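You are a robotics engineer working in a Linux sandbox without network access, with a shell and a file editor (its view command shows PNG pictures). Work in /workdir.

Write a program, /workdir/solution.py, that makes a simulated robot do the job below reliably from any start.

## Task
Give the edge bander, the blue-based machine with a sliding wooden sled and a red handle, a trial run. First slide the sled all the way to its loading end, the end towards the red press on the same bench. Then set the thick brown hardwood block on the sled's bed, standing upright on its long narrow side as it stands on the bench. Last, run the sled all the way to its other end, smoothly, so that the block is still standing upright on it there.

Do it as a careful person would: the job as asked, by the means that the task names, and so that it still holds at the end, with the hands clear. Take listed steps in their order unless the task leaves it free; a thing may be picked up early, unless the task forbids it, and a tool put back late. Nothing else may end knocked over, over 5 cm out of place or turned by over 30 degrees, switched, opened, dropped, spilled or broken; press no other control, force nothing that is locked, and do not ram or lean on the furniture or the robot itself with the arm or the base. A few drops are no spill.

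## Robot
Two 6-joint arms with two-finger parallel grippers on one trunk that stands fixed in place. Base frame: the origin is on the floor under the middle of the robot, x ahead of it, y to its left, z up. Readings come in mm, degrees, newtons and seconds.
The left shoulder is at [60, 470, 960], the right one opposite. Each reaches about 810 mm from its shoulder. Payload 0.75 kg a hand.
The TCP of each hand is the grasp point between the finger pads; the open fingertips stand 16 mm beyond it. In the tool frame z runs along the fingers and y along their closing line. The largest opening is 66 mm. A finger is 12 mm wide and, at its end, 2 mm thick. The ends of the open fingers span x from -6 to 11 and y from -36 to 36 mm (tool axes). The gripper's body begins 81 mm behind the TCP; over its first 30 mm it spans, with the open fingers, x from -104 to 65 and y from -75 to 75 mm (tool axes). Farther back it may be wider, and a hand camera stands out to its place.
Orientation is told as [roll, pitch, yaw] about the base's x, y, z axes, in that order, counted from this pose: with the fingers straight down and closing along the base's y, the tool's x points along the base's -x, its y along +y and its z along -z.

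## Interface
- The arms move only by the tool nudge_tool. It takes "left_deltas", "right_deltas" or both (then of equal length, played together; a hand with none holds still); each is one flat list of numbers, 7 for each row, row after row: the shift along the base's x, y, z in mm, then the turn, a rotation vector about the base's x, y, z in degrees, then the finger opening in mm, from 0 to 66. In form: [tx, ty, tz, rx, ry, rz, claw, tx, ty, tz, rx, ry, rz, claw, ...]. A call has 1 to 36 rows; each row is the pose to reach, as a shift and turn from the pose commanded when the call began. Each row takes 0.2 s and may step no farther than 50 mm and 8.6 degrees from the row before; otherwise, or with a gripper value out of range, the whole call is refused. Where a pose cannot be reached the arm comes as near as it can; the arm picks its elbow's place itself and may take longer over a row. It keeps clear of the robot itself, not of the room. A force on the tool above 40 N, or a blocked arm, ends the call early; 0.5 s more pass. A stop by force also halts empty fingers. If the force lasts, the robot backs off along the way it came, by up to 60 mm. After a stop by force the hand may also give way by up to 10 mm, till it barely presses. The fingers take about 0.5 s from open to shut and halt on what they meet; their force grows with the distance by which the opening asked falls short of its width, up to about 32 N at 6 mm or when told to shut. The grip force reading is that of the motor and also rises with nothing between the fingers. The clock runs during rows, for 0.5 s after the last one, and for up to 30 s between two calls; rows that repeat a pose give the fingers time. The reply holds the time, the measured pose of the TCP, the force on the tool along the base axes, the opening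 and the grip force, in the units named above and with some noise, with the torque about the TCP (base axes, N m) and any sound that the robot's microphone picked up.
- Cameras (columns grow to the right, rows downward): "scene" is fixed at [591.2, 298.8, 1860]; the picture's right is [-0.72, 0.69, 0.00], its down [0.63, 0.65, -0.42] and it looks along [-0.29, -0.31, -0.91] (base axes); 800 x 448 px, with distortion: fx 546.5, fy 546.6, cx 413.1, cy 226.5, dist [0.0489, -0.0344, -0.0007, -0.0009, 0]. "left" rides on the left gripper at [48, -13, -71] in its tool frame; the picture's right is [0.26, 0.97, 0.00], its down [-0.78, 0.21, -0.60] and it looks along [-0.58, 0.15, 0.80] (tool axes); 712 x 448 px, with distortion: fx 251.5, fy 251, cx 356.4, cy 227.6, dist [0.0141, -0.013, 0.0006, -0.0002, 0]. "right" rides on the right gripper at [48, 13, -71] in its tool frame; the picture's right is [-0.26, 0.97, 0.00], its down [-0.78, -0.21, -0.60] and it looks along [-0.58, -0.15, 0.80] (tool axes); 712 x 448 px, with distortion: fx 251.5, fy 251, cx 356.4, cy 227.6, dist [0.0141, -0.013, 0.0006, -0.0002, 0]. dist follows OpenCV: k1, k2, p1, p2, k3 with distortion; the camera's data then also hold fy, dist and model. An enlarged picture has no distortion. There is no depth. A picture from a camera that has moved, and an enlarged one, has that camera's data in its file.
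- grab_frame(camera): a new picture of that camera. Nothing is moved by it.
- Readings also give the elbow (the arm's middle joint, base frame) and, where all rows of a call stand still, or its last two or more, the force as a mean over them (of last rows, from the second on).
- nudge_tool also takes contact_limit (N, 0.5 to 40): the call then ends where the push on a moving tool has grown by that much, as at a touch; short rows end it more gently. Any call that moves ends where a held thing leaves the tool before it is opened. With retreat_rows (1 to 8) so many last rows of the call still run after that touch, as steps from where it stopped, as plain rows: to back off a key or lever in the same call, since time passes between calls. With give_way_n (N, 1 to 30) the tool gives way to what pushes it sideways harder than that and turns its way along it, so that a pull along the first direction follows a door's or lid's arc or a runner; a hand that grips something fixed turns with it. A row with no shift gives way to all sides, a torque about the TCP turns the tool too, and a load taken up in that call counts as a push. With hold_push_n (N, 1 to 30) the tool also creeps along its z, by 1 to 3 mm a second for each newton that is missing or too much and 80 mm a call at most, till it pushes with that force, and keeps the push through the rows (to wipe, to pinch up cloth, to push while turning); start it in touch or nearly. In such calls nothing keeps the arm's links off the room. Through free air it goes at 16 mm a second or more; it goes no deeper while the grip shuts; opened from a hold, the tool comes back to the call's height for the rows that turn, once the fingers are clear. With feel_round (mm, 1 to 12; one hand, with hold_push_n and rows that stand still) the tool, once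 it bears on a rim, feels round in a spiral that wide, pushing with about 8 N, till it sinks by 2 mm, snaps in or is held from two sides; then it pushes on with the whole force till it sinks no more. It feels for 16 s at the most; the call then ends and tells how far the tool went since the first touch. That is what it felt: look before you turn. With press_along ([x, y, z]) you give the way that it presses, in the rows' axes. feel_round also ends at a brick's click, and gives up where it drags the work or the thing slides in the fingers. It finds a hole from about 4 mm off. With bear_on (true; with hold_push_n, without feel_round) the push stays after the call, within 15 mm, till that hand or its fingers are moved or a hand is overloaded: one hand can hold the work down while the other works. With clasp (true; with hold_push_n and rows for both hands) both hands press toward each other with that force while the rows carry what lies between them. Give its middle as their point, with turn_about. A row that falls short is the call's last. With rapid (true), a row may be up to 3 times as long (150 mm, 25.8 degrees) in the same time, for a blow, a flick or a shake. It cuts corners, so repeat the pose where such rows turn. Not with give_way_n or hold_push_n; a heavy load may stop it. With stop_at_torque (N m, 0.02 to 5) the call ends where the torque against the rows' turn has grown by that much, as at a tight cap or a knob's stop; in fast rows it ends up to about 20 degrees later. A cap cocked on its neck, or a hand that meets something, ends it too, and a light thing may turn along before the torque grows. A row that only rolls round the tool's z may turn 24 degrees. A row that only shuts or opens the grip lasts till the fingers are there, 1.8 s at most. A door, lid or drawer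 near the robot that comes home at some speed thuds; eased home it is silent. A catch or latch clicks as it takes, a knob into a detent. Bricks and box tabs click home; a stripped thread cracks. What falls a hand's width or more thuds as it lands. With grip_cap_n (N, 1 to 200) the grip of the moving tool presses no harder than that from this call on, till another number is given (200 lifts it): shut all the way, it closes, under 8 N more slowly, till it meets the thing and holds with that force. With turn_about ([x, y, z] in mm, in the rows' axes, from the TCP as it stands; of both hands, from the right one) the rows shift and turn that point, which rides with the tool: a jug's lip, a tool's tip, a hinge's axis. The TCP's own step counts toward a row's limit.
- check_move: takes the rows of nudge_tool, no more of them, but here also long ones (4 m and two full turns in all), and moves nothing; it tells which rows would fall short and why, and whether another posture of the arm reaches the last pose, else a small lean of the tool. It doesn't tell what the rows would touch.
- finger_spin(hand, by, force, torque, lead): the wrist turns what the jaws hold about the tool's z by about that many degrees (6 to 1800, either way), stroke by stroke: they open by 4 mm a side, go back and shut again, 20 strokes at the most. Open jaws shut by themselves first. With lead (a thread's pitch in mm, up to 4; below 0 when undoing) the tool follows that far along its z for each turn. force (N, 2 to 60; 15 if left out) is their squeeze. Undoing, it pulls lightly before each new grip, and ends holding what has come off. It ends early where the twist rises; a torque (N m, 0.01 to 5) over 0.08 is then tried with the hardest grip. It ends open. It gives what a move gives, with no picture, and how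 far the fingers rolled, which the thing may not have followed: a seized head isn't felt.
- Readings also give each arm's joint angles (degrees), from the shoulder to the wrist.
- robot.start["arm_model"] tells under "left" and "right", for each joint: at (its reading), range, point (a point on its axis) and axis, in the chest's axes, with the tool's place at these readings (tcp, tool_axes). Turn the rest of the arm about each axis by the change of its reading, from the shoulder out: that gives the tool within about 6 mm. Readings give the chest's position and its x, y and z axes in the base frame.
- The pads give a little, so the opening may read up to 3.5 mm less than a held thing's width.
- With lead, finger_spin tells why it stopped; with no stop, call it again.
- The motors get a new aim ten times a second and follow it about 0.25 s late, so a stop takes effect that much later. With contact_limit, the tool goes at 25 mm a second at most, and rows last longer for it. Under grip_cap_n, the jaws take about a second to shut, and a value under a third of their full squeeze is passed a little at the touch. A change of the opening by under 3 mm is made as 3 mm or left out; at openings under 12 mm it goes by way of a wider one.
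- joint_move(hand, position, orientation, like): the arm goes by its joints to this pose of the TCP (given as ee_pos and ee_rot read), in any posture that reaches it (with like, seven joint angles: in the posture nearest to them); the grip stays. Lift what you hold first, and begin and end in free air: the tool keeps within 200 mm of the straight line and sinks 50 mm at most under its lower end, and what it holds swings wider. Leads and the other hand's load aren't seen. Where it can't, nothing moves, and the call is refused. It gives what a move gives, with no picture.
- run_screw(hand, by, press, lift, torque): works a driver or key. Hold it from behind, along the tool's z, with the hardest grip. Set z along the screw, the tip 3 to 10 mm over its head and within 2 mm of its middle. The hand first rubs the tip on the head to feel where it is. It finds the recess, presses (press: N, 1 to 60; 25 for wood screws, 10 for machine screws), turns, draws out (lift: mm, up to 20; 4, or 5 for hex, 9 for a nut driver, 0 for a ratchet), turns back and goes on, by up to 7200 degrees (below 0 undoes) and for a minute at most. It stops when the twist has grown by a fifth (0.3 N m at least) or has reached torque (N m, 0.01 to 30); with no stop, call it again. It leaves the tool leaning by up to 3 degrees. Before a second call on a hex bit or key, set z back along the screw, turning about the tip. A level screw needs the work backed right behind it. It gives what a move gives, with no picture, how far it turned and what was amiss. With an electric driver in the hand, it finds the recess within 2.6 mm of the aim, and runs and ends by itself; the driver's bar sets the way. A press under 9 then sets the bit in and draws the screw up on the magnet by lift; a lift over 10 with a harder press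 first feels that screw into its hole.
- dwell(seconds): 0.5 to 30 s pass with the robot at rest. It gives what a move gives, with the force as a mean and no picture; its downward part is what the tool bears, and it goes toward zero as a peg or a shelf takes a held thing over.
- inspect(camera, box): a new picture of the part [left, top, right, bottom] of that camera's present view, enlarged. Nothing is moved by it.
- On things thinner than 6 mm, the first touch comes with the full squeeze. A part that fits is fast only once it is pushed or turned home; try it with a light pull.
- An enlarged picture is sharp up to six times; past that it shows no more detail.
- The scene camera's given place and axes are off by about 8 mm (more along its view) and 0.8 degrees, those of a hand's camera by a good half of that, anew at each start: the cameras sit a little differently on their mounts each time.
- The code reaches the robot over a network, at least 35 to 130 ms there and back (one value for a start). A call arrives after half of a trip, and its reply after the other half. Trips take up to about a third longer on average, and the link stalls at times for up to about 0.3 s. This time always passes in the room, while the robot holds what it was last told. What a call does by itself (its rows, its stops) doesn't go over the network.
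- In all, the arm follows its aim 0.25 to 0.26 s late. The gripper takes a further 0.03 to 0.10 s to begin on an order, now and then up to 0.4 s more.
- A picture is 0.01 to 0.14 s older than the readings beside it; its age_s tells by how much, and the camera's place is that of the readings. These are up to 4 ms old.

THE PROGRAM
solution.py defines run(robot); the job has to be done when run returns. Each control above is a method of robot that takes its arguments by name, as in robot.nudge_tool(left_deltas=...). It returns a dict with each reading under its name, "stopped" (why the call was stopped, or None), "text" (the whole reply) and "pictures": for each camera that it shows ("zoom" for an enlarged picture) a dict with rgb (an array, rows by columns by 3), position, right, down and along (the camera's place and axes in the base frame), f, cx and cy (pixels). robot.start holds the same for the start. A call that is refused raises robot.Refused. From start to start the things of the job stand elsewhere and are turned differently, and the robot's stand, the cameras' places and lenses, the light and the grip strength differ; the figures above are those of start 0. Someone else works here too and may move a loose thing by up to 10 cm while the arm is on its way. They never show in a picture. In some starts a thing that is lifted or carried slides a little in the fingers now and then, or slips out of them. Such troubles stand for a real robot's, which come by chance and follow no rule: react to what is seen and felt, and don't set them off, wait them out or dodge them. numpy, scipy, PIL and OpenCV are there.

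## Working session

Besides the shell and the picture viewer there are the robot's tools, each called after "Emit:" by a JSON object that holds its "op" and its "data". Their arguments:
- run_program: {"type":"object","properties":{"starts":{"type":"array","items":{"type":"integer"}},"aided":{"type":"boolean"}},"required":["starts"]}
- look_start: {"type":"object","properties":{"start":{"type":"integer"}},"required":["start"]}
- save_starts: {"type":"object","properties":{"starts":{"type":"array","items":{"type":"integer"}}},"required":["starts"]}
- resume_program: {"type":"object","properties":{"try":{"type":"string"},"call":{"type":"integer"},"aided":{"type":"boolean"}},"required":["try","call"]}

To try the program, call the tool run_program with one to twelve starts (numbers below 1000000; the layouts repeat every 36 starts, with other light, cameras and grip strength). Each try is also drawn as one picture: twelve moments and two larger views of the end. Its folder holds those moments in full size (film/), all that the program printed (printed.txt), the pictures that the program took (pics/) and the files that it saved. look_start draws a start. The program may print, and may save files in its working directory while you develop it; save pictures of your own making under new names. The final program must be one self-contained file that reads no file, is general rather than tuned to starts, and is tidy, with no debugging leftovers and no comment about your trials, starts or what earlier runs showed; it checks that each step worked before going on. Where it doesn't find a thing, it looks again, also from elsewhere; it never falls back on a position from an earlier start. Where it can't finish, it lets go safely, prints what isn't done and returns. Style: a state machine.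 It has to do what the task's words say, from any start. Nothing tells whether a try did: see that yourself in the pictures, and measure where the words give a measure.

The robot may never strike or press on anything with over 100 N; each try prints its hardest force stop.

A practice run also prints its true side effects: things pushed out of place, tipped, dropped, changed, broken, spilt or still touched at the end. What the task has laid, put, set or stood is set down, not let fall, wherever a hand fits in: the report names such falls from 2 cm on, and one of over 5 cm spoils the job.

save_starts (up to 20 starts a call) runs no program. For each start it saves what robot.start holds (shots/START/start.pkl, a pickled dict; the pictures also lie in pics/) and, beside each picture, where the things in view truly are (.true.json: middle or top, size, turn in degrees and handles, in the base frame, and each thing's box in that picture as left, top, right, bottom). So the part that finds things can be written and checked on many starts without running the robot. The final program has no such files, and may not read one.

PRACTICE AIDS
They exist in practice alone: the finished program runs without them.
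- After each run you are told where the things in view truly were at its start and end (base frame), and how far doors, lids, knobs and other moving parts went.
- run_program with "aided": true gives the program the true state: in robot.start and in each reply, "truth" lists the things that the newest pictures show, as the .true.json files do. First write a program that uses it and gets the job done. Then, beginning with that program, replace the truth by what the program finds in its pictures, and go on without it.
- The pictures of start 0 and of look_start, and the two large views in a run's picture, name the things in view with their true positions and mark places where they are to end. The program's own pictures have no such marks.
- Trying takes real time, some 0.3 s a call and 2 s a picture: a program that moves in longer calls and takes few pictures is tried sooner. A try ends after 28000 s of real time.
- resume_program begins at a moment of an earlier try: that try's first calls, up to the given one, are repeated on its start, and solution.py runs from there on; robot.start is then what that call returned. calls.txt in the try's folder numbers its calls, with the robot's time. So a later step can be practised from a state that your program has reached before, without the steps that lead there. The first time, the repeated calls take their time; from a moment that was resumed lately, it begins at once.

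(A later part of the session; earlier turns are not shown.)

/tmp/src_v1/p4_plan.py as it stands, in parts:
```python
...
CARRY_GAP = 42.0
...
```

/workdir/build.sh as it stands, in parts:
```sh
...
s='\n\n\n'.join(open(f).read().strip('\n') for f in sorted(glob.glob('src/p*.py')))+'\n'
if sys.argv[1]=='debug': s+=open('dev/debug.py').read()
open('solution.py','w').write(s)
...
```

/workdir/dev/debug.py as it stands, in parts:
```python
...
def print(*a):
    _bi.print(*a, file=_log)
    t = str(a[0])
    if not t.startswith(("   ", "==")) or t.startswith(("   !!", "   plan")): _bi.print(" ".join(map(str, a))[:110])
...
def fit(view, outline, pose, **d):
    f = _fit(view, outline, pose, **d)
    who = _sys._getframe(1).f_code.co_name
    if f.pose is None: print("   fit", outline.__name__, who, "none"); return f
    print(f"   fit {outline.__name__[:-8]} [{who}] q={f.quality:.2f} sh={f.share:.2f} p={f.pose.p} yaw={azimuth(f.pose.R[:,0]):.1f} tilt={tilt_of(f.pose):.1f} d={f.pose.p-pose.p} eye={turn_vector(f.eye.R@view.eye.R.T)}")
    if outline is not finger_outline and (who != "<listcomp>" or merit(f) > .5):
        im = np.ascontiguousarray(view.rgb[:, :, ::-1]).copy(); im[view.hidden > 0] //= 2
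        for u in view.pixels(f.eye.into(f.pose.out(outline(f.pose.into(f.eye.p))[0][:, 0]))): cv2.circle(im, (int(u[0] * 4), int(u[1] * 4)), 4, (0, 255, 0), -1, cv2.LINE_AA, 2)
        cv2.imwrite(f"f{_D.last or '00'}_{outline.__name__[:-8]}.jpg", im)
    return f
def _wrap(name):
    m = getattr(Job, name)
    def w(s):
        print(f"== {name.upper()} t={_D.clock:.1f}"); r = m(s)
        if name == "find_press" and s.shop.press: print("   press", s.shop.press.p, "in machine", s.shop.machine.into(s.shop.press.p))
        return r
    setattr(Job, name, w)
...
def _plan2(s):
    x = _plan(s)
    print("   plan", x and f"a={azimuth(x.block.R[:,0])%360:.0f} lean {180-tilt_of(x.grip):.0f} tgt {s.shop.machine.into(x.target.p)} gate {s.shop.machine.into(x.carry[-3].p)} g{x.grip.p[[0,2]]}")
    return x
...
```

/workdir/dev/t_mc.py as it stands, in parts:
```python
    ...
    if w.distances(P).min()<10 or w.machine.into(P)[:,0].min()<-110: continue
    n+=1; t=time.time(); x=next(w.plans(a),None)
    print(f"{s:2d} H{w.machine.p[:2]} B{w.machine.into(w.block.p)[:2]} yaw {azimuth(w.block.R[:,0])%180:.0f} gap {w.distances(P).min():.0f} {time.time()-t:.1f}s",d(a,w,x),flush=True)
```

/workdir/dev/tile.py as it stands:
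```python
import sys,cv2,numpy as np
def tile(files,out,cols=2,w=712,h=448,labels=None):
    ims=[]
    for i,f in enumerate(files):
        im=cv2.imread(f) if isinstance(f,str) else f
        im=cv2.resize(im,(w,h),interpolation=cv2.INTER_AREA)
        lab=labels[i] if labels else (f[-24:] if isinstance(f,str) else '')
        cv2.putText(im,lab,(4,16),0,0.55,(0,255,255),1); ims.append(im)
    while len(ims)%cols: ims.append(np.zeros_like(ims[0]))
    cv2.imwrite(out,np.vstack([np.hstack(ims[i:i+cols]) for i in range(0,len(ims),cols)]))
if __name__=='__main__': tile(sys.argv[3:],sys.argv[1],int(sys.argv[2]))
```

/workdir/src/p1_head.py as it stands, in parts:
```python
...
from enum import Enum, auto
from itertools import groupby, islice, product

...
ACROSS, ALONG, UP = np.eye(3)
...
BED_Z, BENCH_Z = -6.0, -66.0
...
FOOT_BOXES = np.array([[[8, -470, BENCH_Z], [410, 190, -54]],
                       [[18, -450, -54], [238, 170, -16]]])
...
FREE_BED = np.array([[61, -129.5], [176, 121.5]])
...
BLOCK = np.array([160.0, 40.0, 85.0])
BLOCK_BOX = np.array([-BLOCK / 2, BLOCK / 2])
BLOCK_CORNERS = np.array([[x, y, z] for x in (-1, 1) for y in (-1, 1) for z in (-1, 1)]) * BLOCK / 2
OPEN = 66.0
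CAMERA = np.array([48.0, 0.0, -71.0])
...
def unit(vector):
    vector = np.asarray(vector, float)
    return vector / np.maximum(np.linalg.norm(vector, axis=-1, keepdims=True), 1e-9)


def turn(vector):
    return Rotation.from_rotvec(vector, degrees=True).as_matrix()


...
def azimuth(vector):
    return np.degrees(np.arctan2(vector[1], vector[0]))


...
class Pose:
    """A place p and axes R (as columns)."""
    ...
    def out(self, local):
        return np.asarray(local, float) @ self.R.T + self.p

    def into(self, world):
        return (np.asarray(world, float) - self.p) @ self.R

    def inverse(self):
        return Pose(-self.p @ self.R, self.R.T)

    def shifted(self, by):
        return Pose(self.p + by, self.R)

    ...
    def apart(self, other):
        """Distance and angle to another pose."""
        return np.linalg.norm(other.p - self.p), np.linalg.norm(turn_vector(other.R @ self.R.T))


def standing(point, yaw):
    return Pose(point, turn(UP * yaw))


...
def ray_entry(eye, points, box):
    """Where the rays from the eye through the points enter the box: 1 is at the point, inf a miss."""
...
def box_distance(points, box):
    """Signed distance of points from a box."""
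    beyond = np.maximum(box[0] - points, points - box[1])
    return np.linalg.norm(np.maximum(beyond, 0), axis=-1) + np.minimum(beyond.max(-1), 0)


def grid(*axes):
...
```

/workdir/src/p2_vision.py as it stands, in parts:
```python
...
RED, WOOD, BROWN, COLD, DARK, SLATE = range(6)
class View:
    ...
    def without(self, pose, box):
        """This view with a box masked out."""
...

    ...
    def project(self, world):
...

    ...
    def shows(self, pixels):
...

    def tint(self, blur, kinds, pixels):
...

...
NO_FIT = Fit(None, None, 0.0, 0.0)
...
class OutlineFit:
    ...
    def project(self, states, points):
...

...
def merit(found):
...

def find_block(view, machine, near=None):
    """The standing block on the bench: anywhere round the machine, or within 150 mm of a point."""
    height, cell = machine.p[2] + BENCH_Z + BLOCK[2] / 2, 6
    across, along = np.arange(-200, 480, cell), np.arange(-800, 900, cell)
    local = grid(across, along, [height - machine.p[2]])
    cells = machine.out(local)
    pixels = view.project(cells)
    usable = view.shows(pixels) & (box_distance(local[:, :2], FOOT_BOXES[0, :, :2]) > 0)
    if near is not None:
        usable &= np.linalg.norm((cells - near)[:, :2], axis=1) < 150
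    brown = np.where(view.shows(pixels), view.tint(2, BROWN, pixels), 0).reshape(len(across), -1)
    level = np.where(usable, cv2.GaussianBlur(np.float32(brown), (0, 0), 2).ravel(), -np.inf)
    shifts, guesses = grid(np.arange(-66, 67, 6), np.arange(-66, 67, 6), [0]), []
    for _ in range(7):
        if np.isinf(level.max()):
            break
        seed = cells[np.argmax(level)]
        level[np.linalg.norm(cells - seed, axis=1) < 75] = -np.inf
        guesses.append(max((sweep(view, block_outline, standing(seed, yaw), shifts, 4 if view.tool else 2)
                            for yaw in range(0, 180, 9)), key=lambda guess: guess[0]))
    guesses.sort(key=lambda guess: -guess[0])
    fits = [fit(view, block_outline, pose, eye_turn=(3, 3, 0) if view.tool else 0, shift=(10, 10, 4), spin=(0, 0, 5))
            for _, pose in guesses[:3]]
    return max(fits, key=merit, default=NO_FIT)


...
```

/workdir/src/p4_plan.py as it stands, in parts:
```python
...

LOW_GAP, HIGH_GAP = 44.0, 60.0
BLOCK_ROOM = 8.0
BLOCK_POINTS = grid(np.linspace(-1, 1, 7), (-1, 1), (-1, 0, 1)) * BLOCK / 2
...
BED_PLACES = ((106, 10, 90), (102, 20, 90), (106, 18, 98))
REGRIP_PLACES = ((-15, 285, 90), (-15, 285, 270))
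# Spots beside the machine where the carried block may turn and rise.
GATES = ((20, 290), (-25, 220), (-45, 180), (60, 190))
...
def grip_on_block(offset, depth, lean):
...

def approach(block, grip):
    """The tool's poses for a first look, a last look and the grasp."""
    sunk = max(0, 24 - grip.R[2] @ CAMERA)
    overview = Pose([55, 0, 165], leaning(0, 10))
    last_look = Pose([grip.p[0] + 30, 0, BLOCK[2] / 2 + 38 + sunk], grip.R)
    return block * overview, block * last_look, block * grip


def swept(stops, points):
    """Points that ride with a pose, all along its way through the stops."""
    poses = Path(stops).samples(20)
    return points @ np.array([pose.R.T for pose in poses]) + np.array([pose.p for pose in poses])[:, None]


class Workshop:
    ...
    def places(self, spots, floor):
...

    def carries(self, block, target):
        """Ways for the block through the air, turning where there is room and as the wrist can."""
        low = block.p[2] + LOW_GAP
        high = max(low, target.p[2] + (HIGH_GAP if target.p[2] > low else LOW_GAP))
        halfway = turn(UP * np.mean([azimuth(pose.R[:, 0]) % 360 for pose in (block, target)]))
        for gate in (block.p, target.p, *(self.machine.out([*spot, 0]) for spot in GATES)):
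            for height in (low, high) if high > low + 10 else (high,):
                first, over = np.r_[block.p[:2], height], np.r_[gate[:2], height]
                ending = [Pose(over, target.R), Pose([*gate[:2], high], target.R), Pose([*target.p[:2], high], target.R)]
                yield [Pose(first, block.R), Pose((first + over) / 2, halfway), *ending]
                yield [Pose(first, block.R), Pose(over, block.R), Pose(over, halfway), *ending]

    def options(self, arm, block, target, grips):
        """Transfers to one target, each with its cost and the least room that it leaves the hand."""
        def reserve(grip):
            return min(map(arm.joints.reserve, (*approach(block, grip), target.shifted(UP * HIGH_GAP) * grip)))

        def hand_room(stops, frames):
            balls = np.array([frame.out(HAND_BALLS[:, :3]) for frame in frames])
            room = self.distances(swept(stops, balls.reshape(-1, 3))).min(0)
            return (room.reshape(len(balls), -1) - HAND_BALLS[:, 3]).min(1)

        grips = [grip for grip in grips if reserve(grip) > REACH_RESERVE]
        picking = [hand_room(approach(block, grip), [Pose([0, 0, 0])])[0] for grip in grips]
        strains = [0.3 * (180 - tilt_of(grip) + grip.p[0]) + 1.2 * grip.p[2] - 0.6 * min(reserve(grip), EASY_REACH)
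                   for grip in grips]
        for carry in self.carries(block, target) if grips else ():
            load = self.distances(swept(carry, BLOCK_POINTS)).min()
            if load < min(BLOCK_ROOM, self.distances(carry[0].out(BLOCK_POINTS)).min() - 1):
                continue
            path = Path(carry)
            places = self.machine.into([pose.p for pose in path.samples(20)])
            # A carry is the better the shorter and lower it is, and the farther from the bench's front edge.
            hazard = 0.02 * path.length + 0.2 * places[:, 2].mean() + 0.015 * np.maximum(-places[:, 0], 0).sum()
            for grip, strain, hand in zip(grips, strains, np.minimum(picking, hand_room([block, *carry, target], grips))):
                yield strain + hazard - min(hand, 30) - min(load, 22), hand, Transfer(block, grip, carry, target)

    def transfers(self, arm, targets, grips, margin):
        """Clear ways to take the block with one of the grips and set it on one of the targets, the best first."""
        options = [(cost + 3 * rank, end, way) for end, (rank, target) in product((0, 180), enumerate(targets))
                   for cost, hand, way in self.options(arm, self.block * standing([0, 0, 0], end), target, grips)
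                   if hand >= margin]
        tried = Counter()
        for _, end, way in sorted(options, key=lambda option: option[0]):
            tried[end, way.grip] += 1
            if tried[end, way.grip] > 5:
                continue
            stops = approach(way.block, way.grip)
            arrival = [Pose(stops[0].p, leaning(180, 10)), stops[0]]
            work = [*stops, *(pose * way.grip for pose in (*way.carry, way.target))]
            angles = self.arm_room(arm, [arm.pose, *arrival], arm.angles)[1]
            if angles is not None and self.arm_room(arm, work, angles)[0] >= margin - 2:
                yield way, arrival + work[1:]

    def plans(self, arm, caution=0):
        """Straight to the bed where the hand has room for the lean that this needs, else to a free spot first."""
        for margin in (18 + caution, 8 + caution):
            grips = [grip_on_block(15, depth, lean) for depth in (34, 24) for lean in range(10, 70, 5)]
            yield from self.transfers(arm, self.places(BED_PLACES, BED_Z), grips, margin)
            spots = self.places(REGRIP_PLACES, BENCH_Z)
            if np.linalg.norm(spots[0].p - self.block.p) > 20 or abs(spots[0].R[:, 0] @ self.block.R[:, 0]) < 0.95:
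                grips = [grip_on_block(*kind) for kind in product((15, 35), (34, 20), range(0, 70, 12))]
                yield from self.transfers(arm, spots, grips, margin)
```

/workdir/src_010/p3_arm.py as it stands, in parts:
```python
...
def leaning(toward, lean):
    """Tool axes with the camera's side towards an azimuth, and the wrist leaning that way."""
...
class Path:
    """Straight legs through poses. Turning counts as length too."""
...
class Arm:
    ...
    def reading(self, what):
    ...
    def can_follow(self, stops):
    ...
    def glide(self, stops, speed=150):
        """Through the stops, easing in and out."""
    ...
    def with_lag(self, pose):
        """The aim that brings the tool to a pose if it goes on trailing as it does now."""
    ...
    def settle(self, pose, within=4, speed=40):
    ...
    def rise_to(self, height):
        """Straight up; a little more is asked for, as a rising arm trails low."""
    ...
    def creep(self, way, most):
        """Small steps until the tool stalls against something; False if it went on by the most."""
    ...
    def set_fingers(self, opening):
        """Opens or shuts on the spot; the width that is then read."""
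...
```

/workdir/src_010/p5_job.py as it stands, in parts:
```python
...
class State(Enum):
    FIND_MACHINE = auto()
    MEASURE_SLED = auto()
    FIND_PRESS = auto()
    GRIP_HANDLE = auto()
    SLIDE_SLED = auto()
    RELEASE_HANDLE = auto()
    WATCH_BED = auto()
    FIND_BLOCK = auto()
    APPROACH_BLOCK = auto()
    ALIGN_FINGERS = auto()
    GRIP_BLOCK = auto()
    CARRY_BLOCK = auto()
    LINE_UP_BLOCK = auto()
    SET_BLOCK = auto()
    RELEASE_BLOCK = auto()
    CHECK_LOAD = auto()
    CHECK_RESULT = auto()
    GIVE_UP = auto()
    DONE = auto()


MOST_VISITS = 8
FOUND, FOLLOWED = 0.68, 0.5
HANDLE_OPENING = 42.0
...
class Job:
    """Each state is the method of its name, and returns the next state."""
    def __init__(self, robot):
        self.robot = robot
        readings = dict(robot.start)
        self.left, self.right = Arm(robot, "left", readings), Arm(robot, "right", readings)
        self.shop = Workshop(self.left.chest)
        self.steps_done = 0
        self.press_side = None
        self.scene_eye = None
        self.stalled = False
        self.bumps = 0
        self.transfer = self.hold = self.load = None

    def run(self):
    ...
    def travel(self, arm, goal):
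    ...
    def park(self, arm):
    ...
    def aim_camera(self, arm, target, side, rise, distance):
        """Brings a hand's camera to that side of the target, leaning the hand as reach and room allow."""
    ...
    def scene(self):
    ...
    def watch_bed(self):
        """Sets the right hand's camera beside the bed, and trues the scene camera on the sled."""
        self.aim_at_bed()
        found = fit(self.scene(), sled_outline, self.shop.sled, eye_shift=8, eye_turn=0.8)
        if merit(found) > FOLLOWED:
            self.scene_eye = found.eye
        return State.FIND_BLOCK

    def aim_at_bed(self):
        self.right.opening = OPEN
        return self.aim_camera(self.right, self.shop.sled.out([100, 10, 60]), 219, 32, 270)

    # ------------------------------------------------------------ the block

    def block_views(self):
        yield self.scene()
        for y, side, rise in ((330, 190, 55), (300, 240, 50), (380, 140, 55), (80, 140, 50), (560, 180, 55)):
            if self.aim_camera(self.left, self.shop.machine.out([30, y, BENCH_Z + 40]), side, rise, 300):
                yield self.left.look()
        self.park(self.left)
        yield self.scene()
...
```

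Emit:
{"op": "resume_program", "data": {"try": "011_start140", "call": 33, "aided": true}}

```text
start 140: the program ran to its end; ended at 83 s after 38 calls; force stops 0; side effects: vice block is still touched; bander sled was not taken as far as it goes; picture: runs/012_start140/film.png
truly, at the start (base frame, mm): bander sled middle [446.0, -177.0, 909.0], slid to 120.0 (shut 0.0, open 280.0); hardwood block middle [351.0, 284.0, 892.0], turned 34.0 degrees; bander sled bed top [474.0, -183.0, 910.0], turned -90.0 degrees; glue roller middle [550.0, -212.0, 936.0], turned to -0.0 degrees (shut 0.0, open 360.0); glue roller arm middle [572.0, -212.0, 967.0], slid to -0.0 (shut 0.0, open 30.0); bander heater switch middle [572.0, -368.0, 955.0], turned to -24.0 degrees (shut -24.0, open 24.0); glue heat dial middle [572.0, -445.0, 950.0], turned to -0.0 degrees (shut 0.0, open 120.0); plywood core middle [514.0, 236.0, 859.0], turned -90.0 degrees
truly, at the end (base frame, mm): bander sled middle [446.0, -57.0, 909.0], slid to 0.0 (shut 0.0, open 280.0); hardwood block middle [347.0, 286.0, 953.0], turned 36.0 degrees; bander sled bed top [474.0, -63.0, 910.0], turned -90.0 degrees; plywood core middle [514.0, 236.0, 859.0], turned -90.0 degrees; glue roller middle [550.0, -212.0, 936.0], turned to -0.0 degrees (shut 0.0, open 360.0); glue roller arm middle [572.0, -212.0, 967.0], slid to -0.0 (shut 0.0, open 30.0); bander heater switch middle [572.0, -368.0, 955.0], turned to -24.0 degrees (shut -24.0, open 24.0); teak veneer panel middle [684.0, 236.0, 852.0], turned -90.0 degrees; glue heat dial middle [572.0, -445.0, 950.0], turned to -0.0 degrees (shut 0.0, open 120.0); glue brush middle [304.0, 670.0, 858.0], turned -90.0 degrees
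truly, parts that move: bander sled slides from 0 (shut) to 280 (open) mm: 120 at the start, -0 to 120.2 on the way, 0 at the end; glue roller turns from 0 (shut) to 360 (open) degrees: -0 at the start, -0 to -0 on the way, -0 at the end; glue roller arm slides from 0 (shut) to 30 (open) mm: -0 at the start, -0 to -0 on the way, -0 at the end; bander heater switch turns from -24 (shut) to 24 (open) degrees: -24 at the start, -24 to -24 on the way, -24 at the end; glue heat dial turns from 0 (shut) to 120 (open) degrees: -0 at the start, -0 to -0 on the way, -0 at the end; press heater switch turns from -24 (shut) to 24 (open) degrees: -24 at the start, -24 to -24 on the way, -24 at the end; press wheel turns from 0 (shut) to 1080 (open) degrees: 0 at the start, 0 to 0 on the way, 0 at the end; press platen slides from 0 (shut) to 60 (open) mm: 0 at the start, 0 to 0 on the way, 0 at the end
0 63.6 [330.4, 272.8, 893.5] 39.6 32.4 [-4.6, 6.1, 4.6] None ([351.0, 284.0, 893.0], 0)
up 64.8 [329.2, 275.4, 894.1] 39.7 33.1 [-0.5, 0.6, -10.3] None ([349.0, 287.0, 893.0], 2)
up 65.9 [326.7, 278.6, 902.3] 39.6 32.3 [0.8, 1.4, -14.3] None ([347.0, 290.0, 901.0], 3)
up 67.1 [327.0, 277.0, 914.0] 39.6 32.9 [1.2, 1.5, -13.9] None ([347.0, 289.0, 913.0], 3)
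up 68.2 [328.1, 275.9, 927.9] 41.5 0.1 [-0.8, -0.3, -10.1] None ([348.0, 288.0, 893.0], 0)
up 69.3 [328.0, 276.3, 937.9] 40.1 32.8 [0.6, 1.2, -13.1] None ([347.0, 289.0, 902.0], 0)
up 70.5 [328.6, 276.1, 950.3] 40.1 32.5 [1.0, 0.2, -13.8] None ([348.0, 288.0, 915.0], 1)
up 71.6 [328.4, 275.8, 961.6] 40.1 33.0 [0.2, 0.5, -13.3] None ([347.0, 288.0, 926.0], 1)
up 72.8 [328.5, 275.3, 974.5] 40.1 33.0 [1.0, 1.2, -12.8] None ([347.0, 288.0, 938.0], 1)
up 73.9 [328.7, 274.6, 986.0] 40.1 32.7 [2.0, -0.1, -12.4] None ([347.0, 287.0, 950.0], 1)
dw 76.9 [328.8, 274.1, 987.5] 40.1 33.3 [1.9, -1.8, -11.2] None ([347.0, 287.0, 951.0], 0)
dw 79.7 [328.9, 273.7, 988.4] 40.1 33.3 [4.3, -2.4, -10.0] None ([347.0, 286.0, 952.0], 0)
dw 82.4 [328.8, 273.3, 988.8] 40.1 33.7 [4.4, -3.6, -9.3] None ([347.0, 286.0, 953.0], 0)
```

```bash
cd /workdir/dev && ls ../runs/012_start140/pics/*left.png | tr '\n' ' '; F=($(ls ../runs/012_start140/pics/*left.png)); python3 tile.py t.png 2 ${F[1]} ${F[4]} ${F[5]} ${F[10]}
```

```text
../runs/012_start140/pics/043_left.png ../runs/012_start140/pics/046_left.png ../runs/012_start140/pics/049_left.png ../runs/012_start140/pics/052_left.png ../runs/012_start140/pics/055_left.png ../runs/012_start140/pics/058_left.png ../runs/012_start140/pics/061_left.png ../runs/012_start140/pics/064_left.png ../runs/012_start140/pics/067_left.png ../runs/012_start140/pics/070_left.png ../runs/012_start140/pics/073_left.png ../runs/012_start140/pics/076_left.png ../runs/012_start140/pics/079_left.png 
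```

View /workdir/dev/t.png

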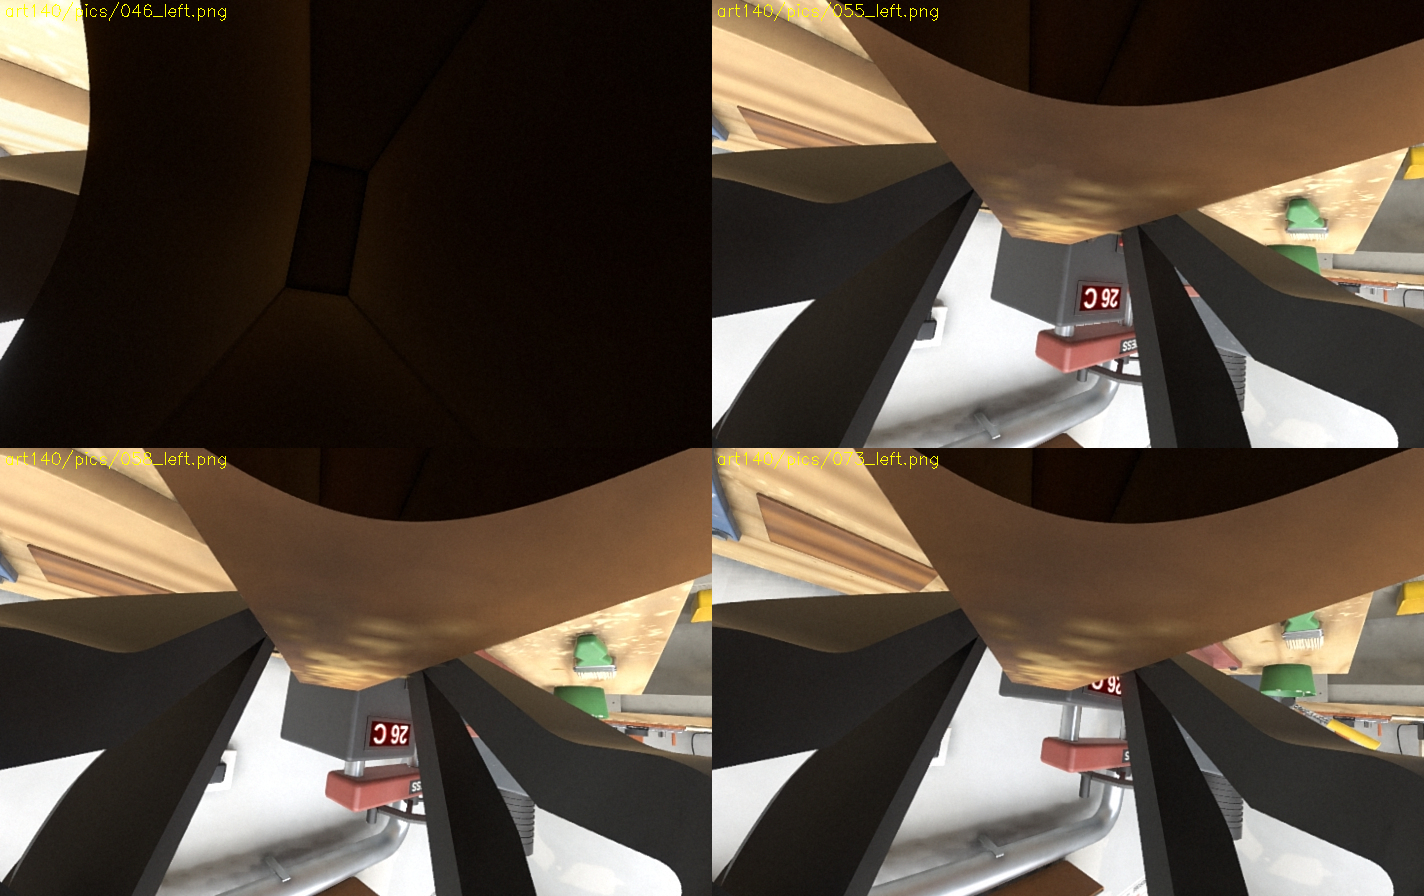

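```bash
cd /workdir && python3 - <<'E'
p='src/p2_vision.py'; s=open(p).read()
old=s[s.index("def find_block("):s.index("    brown = np.where(view.shows(pixels)")]
new='''def find_block(view, machine, near=None):
    """The standing block: anywhere on the bench beside the machine, or within 150 mm of a point, at its height."""
    height = BENCH_Z + BLOCK[2] / 2 if near is None else machine.into(near)[2]
    across = np.arange(-200, 290, 6)
    local = grid(across, np.arange(-800, 900, 6), [height])
    cells = machine.out(local)
    pixels = view.project(cells)
    inside = box_distance(local[:, :2], FOOT_BOXES[0, :, :2]) > 0 if near is None else np.linalg.norm(cells - near, axis=1) < 150
    usable = view.shows(pixels) & inside
'''
s=s.replace(old,new)
s=s.replace('''    fits = [fit(view, block_outline, pose, eye_turn=(3, 3, 0) if view.tool else 0, shift=(10, 10, 4), spin=(0, 0, 5))
            for _, pose in guesses[:3]]
    return max(fits, key=merit, default=NO_FIT)
''','''    doubts = dict(eye_turn=(3, 3, 0) if view.tool else 0, shift=(10, 10, 4), spin=(0, 0, 5))
    return max((fit(view, block_outline, pose, **doubts) for _, pose in guesses[:3]), key=merit, default=NO_FIT)


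def uncovered(before, after, block):
    """Of the first picture's part that the held block covered, how much looks different in the second."""
    pixels = grid(*(np.arange(8, side - 8, 8) for side in before.size))
    rays = before.eye.out(np.c_[(pixels - before.centre) / before.focal, np.ones(len(pixels))])
    covered = np.isfinite(ray_entry(block.into(before.eye.p), block.into(rays), BLOCK_BOX)) & before.shows(pixels)
    change = [np.abs(after.tint(4, kind, pixels[covered]) - before.tint(4, kind, pixels[covered])) for kind in (BROWN, DARK)]
    return (np.max(change, 0) > 0.6).sum() / max(covered.sum(), 1)
''')
open(p,'w').write(s)

p='src/p4_plan.py'; s=open(p).read()
s=s.replace("LOW_GAP, HIGH_GAP = 44.0, 60.0\n","CARRY_GAP = 60.0\n")
s=s.replace("# Spots beside the machine where the carried block may turn and rise.","# Spots beside the machine where the carried block may turn.")
old=s[s.index("def approach("):s.index("def swept(")]
s=s.replace(old,'')
old=s[s.index("    def carries("):s.index("    def options(")]
new='''    def approach(self, block, grip):
        """The tool's poses for a first look, a last look and the grasp."""
        sunk = max(0, 24 - grip.R[2] @ CAMERA)
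        last_look = Pose([grip.p[0] + 30, 0, BLOCK[2] / 2 + 38 + sunk], grip.R)
        on_bench = self.machine.into(block.p)[2] < BED_Z
        first_look = Pose([55, 0, 165], leaning(0, 10)) if on_bench else last_look.shifted(ACROSS * 30)
        return block * first_look, block * last_look, block * grip

    def carries(self, block, target):
        """Ways for the block through the air: up, then across, turning where there is room and as the wrist can."""
        height = max(block.p[2], target.p[2]) + CARRY_GAP
        halfway = turn(UP * np.mean([azimuth(pose.R[:, 0]) % 360 for pose in (block, target)]))
        first, last = (Pose([*pose.p[:2], height], pose.R) for pose in (block, target))
        for spot in (block.p, target.p, *(self.machine.out([*gate, 0]) for gate in GATES)):
            gate = np.r_[spot[:2], height]
            yield [first, Pose((first.p + gate) / 2, halfway), Pose(gate, last.R), last]
            yield [first, Pose(gate, first.R), Pose(gate, halfway), Pose(gate, last.R), last]

'''
s=s.replace(old,new)
s=s.replace("(*approach(block, grip), target.shifted(UP * HIGH_GAP) * grip)","(*self.approach(block, grip), target.shifted(UP * CARRY_GAP) * grip)")
s=s.replace("hand_room(approach(block, grip)","hand_room(self.approach(block, grip)").replace("stops = approach(way","stops = self.approach(way")
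s=s.replace('''            # A carry is the better the shorter and lower it is, and the farther from the bench's front edge.
            hazard = 0.02 * path.length + 0.2 * places[:, 2].mean() + 0.015''','''            # A carry is the better the shorter it is, and the farther from the bench's front edge.
            hazard = 0.02 * path.length + 0.015''')
old=s[s.index("    def plans("):]
new='''    def plans(self, arm, detour):
        """Straight to the bed where the hand has room for the lean that this needs, else to a free spot first."""
        kinds = [(self.places(BED_PLACES, BED_Z), [grip_on_block(15, 26, lean) for lean in range(10, 70, 5)])]
        spots = self.places(REGRIP_PLACES, BENCH_Z)
        if np.linalg.norm(spots[0].p - self.block.p) > 20 or abs(spots[0].R[:, 0] @ self.block.R[:, 0]) < 0.95:
            grips = [grip_on_block(*kind) for kind in product((15, 35), (26, 16), range(0, 70, 12))]
            kinds.insert(0 if detour else 1, (spots, grips))
        for margin, (targets, grips) in product((18, 8), kinds):
            yield from self.transfers(arm, targets, grips, margin)
'''
s=s.replace(old,new)
open(p,'w').write(s)

p='src/p5_job.py'; s=open(p).read()
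s=s.replace('''    WATCH_BED = auto()
    FIND_BLOCK''','''    WATCH_BED = auto()
    CHECK_BED = auto()
    FIND_BLOCK''').replace('''    CARRY_BLOCK = auto()
''','''    LIFT_BLOCK = auto()
    CARRY_BLOCK = auto()
''').replace('''    RELEASE_BLOCK = auto()
    CHECK_LOAD = auto()
''','''    PUT_BLOCK_BACK = auto()
    RELEASE_BLOCK = auto()
''').replace("MOST_VISITS = 8","MOST_VISITS = 12")
s=s.replace('''        self.bumps = 0
        self.transfer = self.hold = self.load = None
''','''        self.misses = self.slides = 0
        self.search = self.transfer = None
        self.hold = self.grip_view = None
        self.way_back = []
        self.load = None
''')
s=s.replace('''            self.scene_eye = found.eye
        return State.FIND_BLOCK
''','''            self.scene_eye = found.eye
        return State.CHECK_BED
''')
old=s[s.index("    # ------------------------------------------------------------ the block"):]
new='''    def bed_views(self, block):
        """The pictures that show the sled in its place, with their cameras trued on it."""
        for look, doubts in ((self.right.look, dict(eye_turn=3.5, eye_shift=3)), (self.scene, dict(eye_shift=3, eye_turn=0.3))):
            view = look()
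            sled = fit(view.without(block, BLOCK_BOX), sled_outline, self.shop.sled, **doubts)
            if merit(sled) > FOLLOWED:
                view.eye, view.tool = sled.eye, None
                yield view

    def on_bed(self, block):
        """Whether the block's foot is level with the free part of the bed, and inside it."""
        foot = self.shop.sled.into(block.out(BLOCK_CORNERS[BLOCK_CORNERS[:, 2] < 0]))
        return np.all(box_distance(foot[:, :2], FREE_BED) < 5) and np.all(np.abs(foot[:, 2] - BED_Z) < 14)

    def see_bed(self):
        """Whether the sled is in its place, and the block if that stands upright on or at the bed."""
        usual, sled_seen = self.shop.sled * standing([*BED_PLACES[0][:2], BED_Z + BLOCK[2] / 2], 90), False
        for view in self.bed_views(usual):
            sled_seen, found = True, find_block(view, self.shop.machine, usual.p)
            if merit(found) > FOUND:
                return True, found.pose
        return sled_seen, None

    def check_bed(self):
        self.park(self.left)
        sled_seen, self.shop.block = self.see_bed()
        self.search, self.load = self.block_views(), None
        if not sled_seen:
            self.steps_done = 0
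            return State.FIND_MACHINE
        if not self.shop.block:
            return State.FIND_BLOCK
        if not self.on_bed(self.shop.block):
            return State.APPROACH_BLOCK
        self.steps_done, self.load = 2, self.shop.sled.inverse() * self.shop.block
        return State.GRIP_HANDLE

    # ------------------------------------------------------------ taking the block

    def block_views(self):
        for _ in range(2):
            yield self.scene()
            for y, side, rise in ((330, 190, 55), (300, 240, 50), (380, 140, 55), (80, 140, 50), (560, 180, 55)):
                if self.aim_camera(self.left, self.shop.machine.out([30, y, BENCH_Z + 40]), side, rise, 300):
                    yield self.left.look()
            self.park(self.left)

    def find_block(self):
        """Goes on through the viewpoints, so that each new attempt looks from elsewhere."""
        for view in self.search:
            found = find_block(view, self.shop.machine)
            if merit(found) > FOUND:
                self.shop.block = found.pose
                return State.APPROACH_BLOCK
        return State.GIVE_UP

    def plan_transfer(self):
        plans = islice(self.shop.plans(self.left, detour=self.misses >= 2), 20)
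        return next((way for way, stops in plans if self.left.can_follow(stops)), None)

    def see_block(self, expected):
        """The block as the left hand's camera shows it, and that camera's true turn from its reading."""
        view = self.left.look()
        found = fit(view, block_outline, expected, eye_turn=(3, 3, 0), shift=(10, 10, 5), spin=(0, 0, 4))
        if merit(found) < FOUND:
            found = max(found, find_block(view, self.shop.machine, expected.p), key=merit)
        if merit(found) < FOUND - 0.1:
            return None, None
        flipped = found.pose.R[:, 0] @ expected.R[:, 0] < 0
        return found.pose * standing([0, 0, 0], 180 * flipped), found.eye.R @ view.eye.R.T

    def approach_block(self):
        self.transfer = self.plan_transfer()
        if self.transfer is None:
            return State.FIND_BLOCK
        block = self.transfer.block
        seen = self.travel(self.left, self.shop.approach(block, self.transfer.grip)[0]) and self.see_block(block)[0]
        if not seen:
            self.misses += 1
            return State.FIND_BLOCK
        self.shop.block = Pose([*seen.p[:2], block.p[2]], seen.R)
        mm, degrees = self.shop.block.apart(block)
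        if mm > 18 or degrees > 10:
            return State.APPROACH_BLOCK
        self.transfer = self.transfer._replace(block=self.shop.block)
        return State.ALIGN_FINGERS

    def align_fingers(self):
        """Brings the open fingers just over the block, corrects by sight, and lowers them round it."""
        arm, block, bias = self.left, self.transfer.block, np.eye(3)

        def go_to(stage, speed):
            goal = self.shop.approach(block, self.transfer.grip)[stage]
            goal = Pose(goal.p, bias.T @ goal.R)
            return arm.glide([arm.with_lag(goal)], speed) and (stage < 2 or arm.settle(goal, within=6))

        for _ in range(3):
            seen, bias = self.see_block(block) if go_to(1, 100) else (None, None)
            if not seen or seen.apart(self.transfer.block)[0] > 35 or seen.apart(self.transfer.block)[1] > 12:
                break
            block, change = seen, seen.apart(block)[0]
            if change < 8:
                if not go_to(2, 50):
                    break
                self.hold = block.inverse() * arm.pose
                return State.GRIP_BLOCK
        self.misses += 1
        arm.glide([arm.aim.shifted(UP * 70)], 60)
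        return State.FIND_BLOCK

    def holds_block(self):
        return BLOCK[1] - 7 < self.left.reading("width") < BLOCK[1] + 5

    def grip_block(self):
        self.left.set_fingers(0)
        self.hold, self.shop.block = Pose(self.hold.p * [1, 0, 1], self.hold.R), None
        if not self.holds_block():
            return State.RELEASE_BLOCK
        self.misses, self.way_back, self.grip_view = 0, [], self.left.look()
        return State.LIFT_BLOCK

    def has_slid(self):
        """Whether the hand's camera sees past the block where it did not when it was gripped."""
        slid = uncovered(self.grip_view, self.left.look(), self.grip_view.tool * self.hold.inverse()) > 0.25
        self.slides += slid
        return slid and self.slides <= MOST_REGRIPS

    def lift_block(self):
        arm = self.left
        start, rise = arm.pose.p[2], self.transfer.carry[0].p[2] - self.transfer.block.p[2]
        for height in np.linspace(start, start + rise, 1 + round(rise / CARRY_GAP))[1:]:
            risen = arm.rise_to(height)
            if not self.holds_block():
                return State.RELEASE_BLOCK
            if not risen or self.has_slid():
                return State.PUT_BLOCK_BACK
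        return State.CARRY_BLOCK

    # ------------------------------------------------------------ setting the block down

    def carry_block(self):
        arm = self.left
        stops = [arm.pose] + [pose * self.hold for pose in self.transfer.carry[1:]]
        moved = arm.glide([arm.with_lag(stop) for stop in stops[1:]], 110)
        self.way_back = stops[:1 + np.argmin([Path([arm.pose, stop]).length for stop in stops])][::-1]
        if not self.holds_block():
            return State.RELEASE_BLOCK
        return State.LINE_UP_BLOCK if moved else State.PUT_BLOCK_BACK

    def held_block(self):
        """Where the block in the fingers is; over the bed by sight, and None if the sled is gone."""
        block = self.left.pose * self.hold.inverse()
        if not self.on_bed(self.transfer.target):
            return block
        sled_seen = False
        for view in self.bed_views(block):
            sled_seen = True
            for shift, spin in ((7, 4), (14, (4, 12, 5))):
                found = fit(view, block_outline, block, shift=shift, spin=spin)
                if merit(found) > FOUND - 0.1:
                    self.hold = found.pose.inverse() * self.left.pose
                    return found.pose
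        return block if sled_seen else None

    def gap_under(self, block):
        return block.out(BLOCK_CORNERS)[:, 2].min() - self.transfer.target.out(BLOCK_CORNERS)[:, 2].min()

    def line_up_block(self):
        arm, target, block = self.left, self.transfer.target, self.held_block()
        if not block:
            return State.PUT_BLOCK_BACK
        shift, swing = (target.p - block.p) * [1, 1, 0], azimuth(target.R.T @ block.R[:, 0])
        if np.linalg.norm(shift) > 8 or abs(swing) > 5:
            arm.glide([Pose(arm.aim.p + shift + UP * max(0, 35 - self.gap_under(block)), turn(-UP * swing) @ arm.aim.R)], 40)
        return State.SET_BLOCK if self.holds_block() else State.RELEASE_BLOCK

    def set_block(self):
        arm, stalled = self.left, False
        for _ in range(4):
            gap = self.gap_under(self.held_block() or arm.pose * self.hold.inverse())
            if stalled and gap < 4:
                break
            if gap > 15:
                arm.glide([arm.aim.shifted(-UP * (gap - 10))], 40)
            stalled = arm.creep(-UP, 30)
            if not self.holds_block():
                break
        return State.RELEASE_BLOCK

    def put_block_back(self):
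        """Takes the block back the way it came, and feels it down: it may hang lower than it was gripped."""
        arm = self.left
        if self.way_back:
            arm.glide([arm.with_lag(stop) for stop in self.way_back], 110)
        height = (arm.pose * self.hold.inverse()).p[2] - self.transfer.block.p[2]
        if self.holds_block() and arm.glide([arm.aim.shifted(-UP * max(25, height - 45))], 40):
            arm.creep(-UP, 80)
            arm.creep(-UP, 60)
        return State.RELEASE_BLOCK

    def release_block(self):
        arm = self.left
        arm.set_fingers(OPEN)
        back = unit(arm.pose.R[:, 0] * [1, 1, 0])
        arm.glide([arm.aim.shifted(back * 35 + UP * 80)], 60)
        self.hold = None
        return State.CHECK_BED

    # ------------------------------------------------------------ the end

    def check_result(self):
        self.aim_at_bed()
        block = self.see_bed()[1]
        self.steps_done = 3 if block and self.on_bed(block) else 1
        self.park(self.right)
        return State.DONE

    def give_up(self):
        if self.hold and self.holds_block():
            self.put_block_back()
        for arm, opening in ((self.left, OPEN), (self.right, HANDLE_OPENING)):
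            if arm.opening < opening:
                arm.set_fingers(opening)
                arm.glide([arm.aim.shifted(UP * 90)], 60)
            self.park(arm)
        return State.DONE


def run(robot):
    Job(robot).run()
'''
s=s.replace(old,new)
s=s.replace("MOST_VISITS = 12","MOST_VISITS, MOST_REGRIPS = 12, 3")
open(p,'w').write(s)
p='src/p1_head.py'; s=open(p).read()
s=s.replace("groupby, islice","islice")
open(p,'w').write(s)

p='dev/debug.py'; s=open(p).read()
s=s.replace("x.carry[-3].p","x.carry[-2].p")
s=s.replace("def _wrap(name):",'''_unc = uncovered
def uncovered(a, b, block):
    u = _unc(a, b, block); print("   uncovered %.2f" % u); return u
def _wrap(name):''')
s=s.replace('''if (who != "<listcomp>" or merit(f) > .5)''','''if (who not in ("<listcomp>", "<genexpr>") or merit(f) > .5)''')
s=s.replace('''and (who != "<listcomp>" or merit(f) > .5)''','''and (who not in ("<listcomp>", "<genexpr>", "find_block") or merit(f) > .5)''')
open(p,'w').write(s)
p='dev/t_plan.py'; s=open(p).read()
s=s.replace("w.plans(a)","w.plans(a,False)").replace("x.carry[-3]","x.carry[-2]")
open(p,'w').write(s)
p='dev/t_mc.py'; s=open(p).read()
s=s.replace("w.plans(a)","w.plans(a,False)")
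open(p,'w').write(s)
E
./build.sh debug; cd dev; export OMP_NUM_THREADS=1; (python3 t_plan.py $(seq 0 17) > a.txt & python3 t_plan.py $(seq 18 35) > b.txt; wait); cat a.txt b.txt | cut -c1-150 | sed 's/H\[[^]]*\]//; s/  */ /g'
```

```text
 0 B[-77. 307.] yaw 91 2.0s a=91 lean 45 g[15. 16.5] tgt [106. 10.] gate [ 20. 290. 96.5] n5 room 27
 1 B[-72. 396.] yaw 96 1.9s a=96 lean 55 g[15. 16.5] tgt [106. 10.] gate [ 20. 290. 96.5] n4 room 28
 2 B[ 55. 278.] yaw 4 0.7s a=184 lean 55 g[15. 16.5] tgt [106. 18.] gate [106. 18. 96.5] n4 room 28
 3 B[-31. 228.] yaw 97 2.0s a=97 lean 50 g[15. 16.5] tgt [106. 10.] gate [106. 10. 96.5] n4 room 27
 4 B[-43. 294.] yaw 100 1.6s a=100 lean 55 g[15. 16.5] tgt [106. 18.] gate [ 60. 190. 96.5] n4 room 27
 5 B[-41. 270.] yaw 81 1.8s a=81 lean 55 g[15. 16.5] tgt [106. 10.] gate [ 60. 190. 96.5] n4 room 28
 6 B[ 16. 290.] yaw 92 0.9s a=92 lean 50 g[15. 16.5] tgt [106. 18.] gate [106. 18. 96.5] n4 room 23
 7 B[-67. 186.] yaw 83 1.6s a=83 lean 55 g[15. 16.5] tgt [106. 10.] gate [106. 10. 96.5] n4 room 28
 8 B[ 87. 287.] yaw 69 2.9s a=69 lean 0 g[15. 16.5] tgt [-15. 285.] gate [-15. 285. 36.5] n4 room 41
 then a=90 lean 55 g[15. 16.5] tgt [106. 18.] gate [106. 18. 96.5] n4 room 27
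 9 B[-31. 226.] yaw 72 1.1s a=72 lean 60 g[15. 16.5] tgt [106. 18.] gate [106. 18. 96.5] n4 room 24
10 B[-20. 250.] yaw 84 1.5s a=84 lean 55 g[15. 16.5] tgt [106. 10.] gate [106. 10. 96.5] n4 room 27
11 B[ 53. 237.] yaw 24 1.4s a=204 lean 0 g[15. 16.5] tgt [-15. 285.] gate [-15. 285. 36.5] n4 room 22
 then a=90 lean 60 g[15. 16.5] tgt [106. 18.] gate [106. 18. 96.5] n4 room 24
12 B[-67. 361.] yaw 79 1.6s a=79 lean 55 g[15. 16.5] tgt [106. 10.] gate [ 20. 290. 96.5] n4 room 28
13 B[-29. 288.] yaw 70 1.1s a=70 lean 55 g[15. 16.5] tgt [106. 18.] gate [ 60. 190. 96.5] n4 room 23
14 B[-37. 211.] yaw 50 0.4s a=50 lean 60 g[15. 16.5] tgt [106. 18.] gate [106. 18. 96.5] n4 room 24
15 B[ 83. 343.] yaw 65 1.7s a=245 lean 50 g[15. 16.5] tgt [106. 10.] gate [106. 10. 96.5] n4 room 27
16 B[-39. 347.] yaw 76 2.0s a=76 lean 45 g[15. 16.5] tgt [106. 10.] gate [ 20. 290. 96.5] n4 room 27
17 B[ 20. 358.] yaw 86 2.0s a=266 lean 45 g[15. 16.5] tgt [106. 10.] gate [106. 10. 96.5] n4 room 26
18 B[ 44. 306.] yaw 84 1.8s a=264 lean 45 g[15. 16.5] tgt [106. 18.] gate [106. 18. 96.5] n4 room 22
19 B[ 14. 440.] yaw 105 3.0s a=285 lean 24 g[35. 16.5] tgt [-15. 285.] gate [-15. 285. 36.5] n4 room 28
 then a=90 lean 60 g[15. 16.5] tgt [106. 18.] gate [106. 18. 96.5] n4 room 24
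20 B[ 3. 364.] yaw 126 2.2s a=126 lean 50 g[15. 16.5] tgt [106. 10.] gate [106. 10. 96.5] n4 room 27
21 B[-16. 367.] yaw 121 1.3s a=121 lean 60 g[15. 16.5] tgt [106. 18.] gate [ 60. 190. 96.5] n4 room 24
22 B[ 4. 322.] yaw 109 1.7s a=109 lean 55 g[15. 16.5] tgt [106. 10.] gate [106. 10. 96.5] n4 room 27
23 B[ 84. 337.] yaw 170 0.6s a=170 lean 60 g[15. 16.5] tgt [106. 18.] gate [106. 18. 96.5] n4 room 24
24 B[123. 288.] yaw 58 1.1s a=238 lean 40 g[15. 16.5] tgt [106. 18.] gate [106. 18. 96.5] n4 room 26
25 B[ 21. 415.] yaw 102 2.3s a=282 lean 24 g[15. 16.5] tgt [-15. 285.] gate [-15. 285. 36.5] n4 room 35
 then a=90 lean 60 g[15. 16.5] tgt [106. 18.] gate [106. 18. 96.5] n4 room 24
26 B[ 65. 350.] yaw 119 1.8s a=119 lean 0 g[15. 16.5] tgt [-15. 285.] gate [-15. 285. 36.5] n4 room 16
 then a=90 lean 60 g[15. 16.5] tgt [106. 18.] gate [106. 18. 96.5] n4 room 24
27 B[ 42. 243.] yaw 177 0.3s a=177 lean 60 g[15. 16.5] tgt [106. 18.] gate [106. 18. 96.5] n4 room 24
28 B[ 31. 259.] yaw 151 2.2s a=151 lean 45 g[15. 16.5] tgt [106. 10.] gate [106. 10. 96.5] n4 room 27
29 B[-29. 407.] yaw 26 1.6s a=206 lean 55 g[15. 16.5] tgt [106. 10.] gate [106. 10. 96.5] n4 room 28
30 B[ 98. 276.] yaw 138 0.6s a=138 lean 50 g[15. 16.5] tgt [106. 10.] gate [106. 10. 96.5] n4 room 27
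31 B[ 54. 258.] yaw 166 1.4s a=166 lean 45 g[15. 16.5] tgt [106. 10.] gate [106. 10. 96.5] n4 room 27
32 B[ 9. 344.] yaw 34 1.5s a=214 lean 50 g[15. 16.5] tgt [106. 10.] gate [106. 10. 96.5] n4 room 27
33 B[-37. 282.] yaw 155 1.0s a=155 lean 55 g[15. 16.5] tgt [106. 18.] gate [106. 18. 96.5] n4 room 27
34 B[ 13. 266.] yaw 32 1.3s a=32 lean 55 g[15. 16.5] tgt [106. 18.] gate [106. 18. 96.5] n4 room 28
35 B[-27. 337.] yaw 63 1.6s a=63 lean 45 g[15. 16.5] tgt [106. 18.] gate [ 60. 190. 96.5] n4 room 26
```

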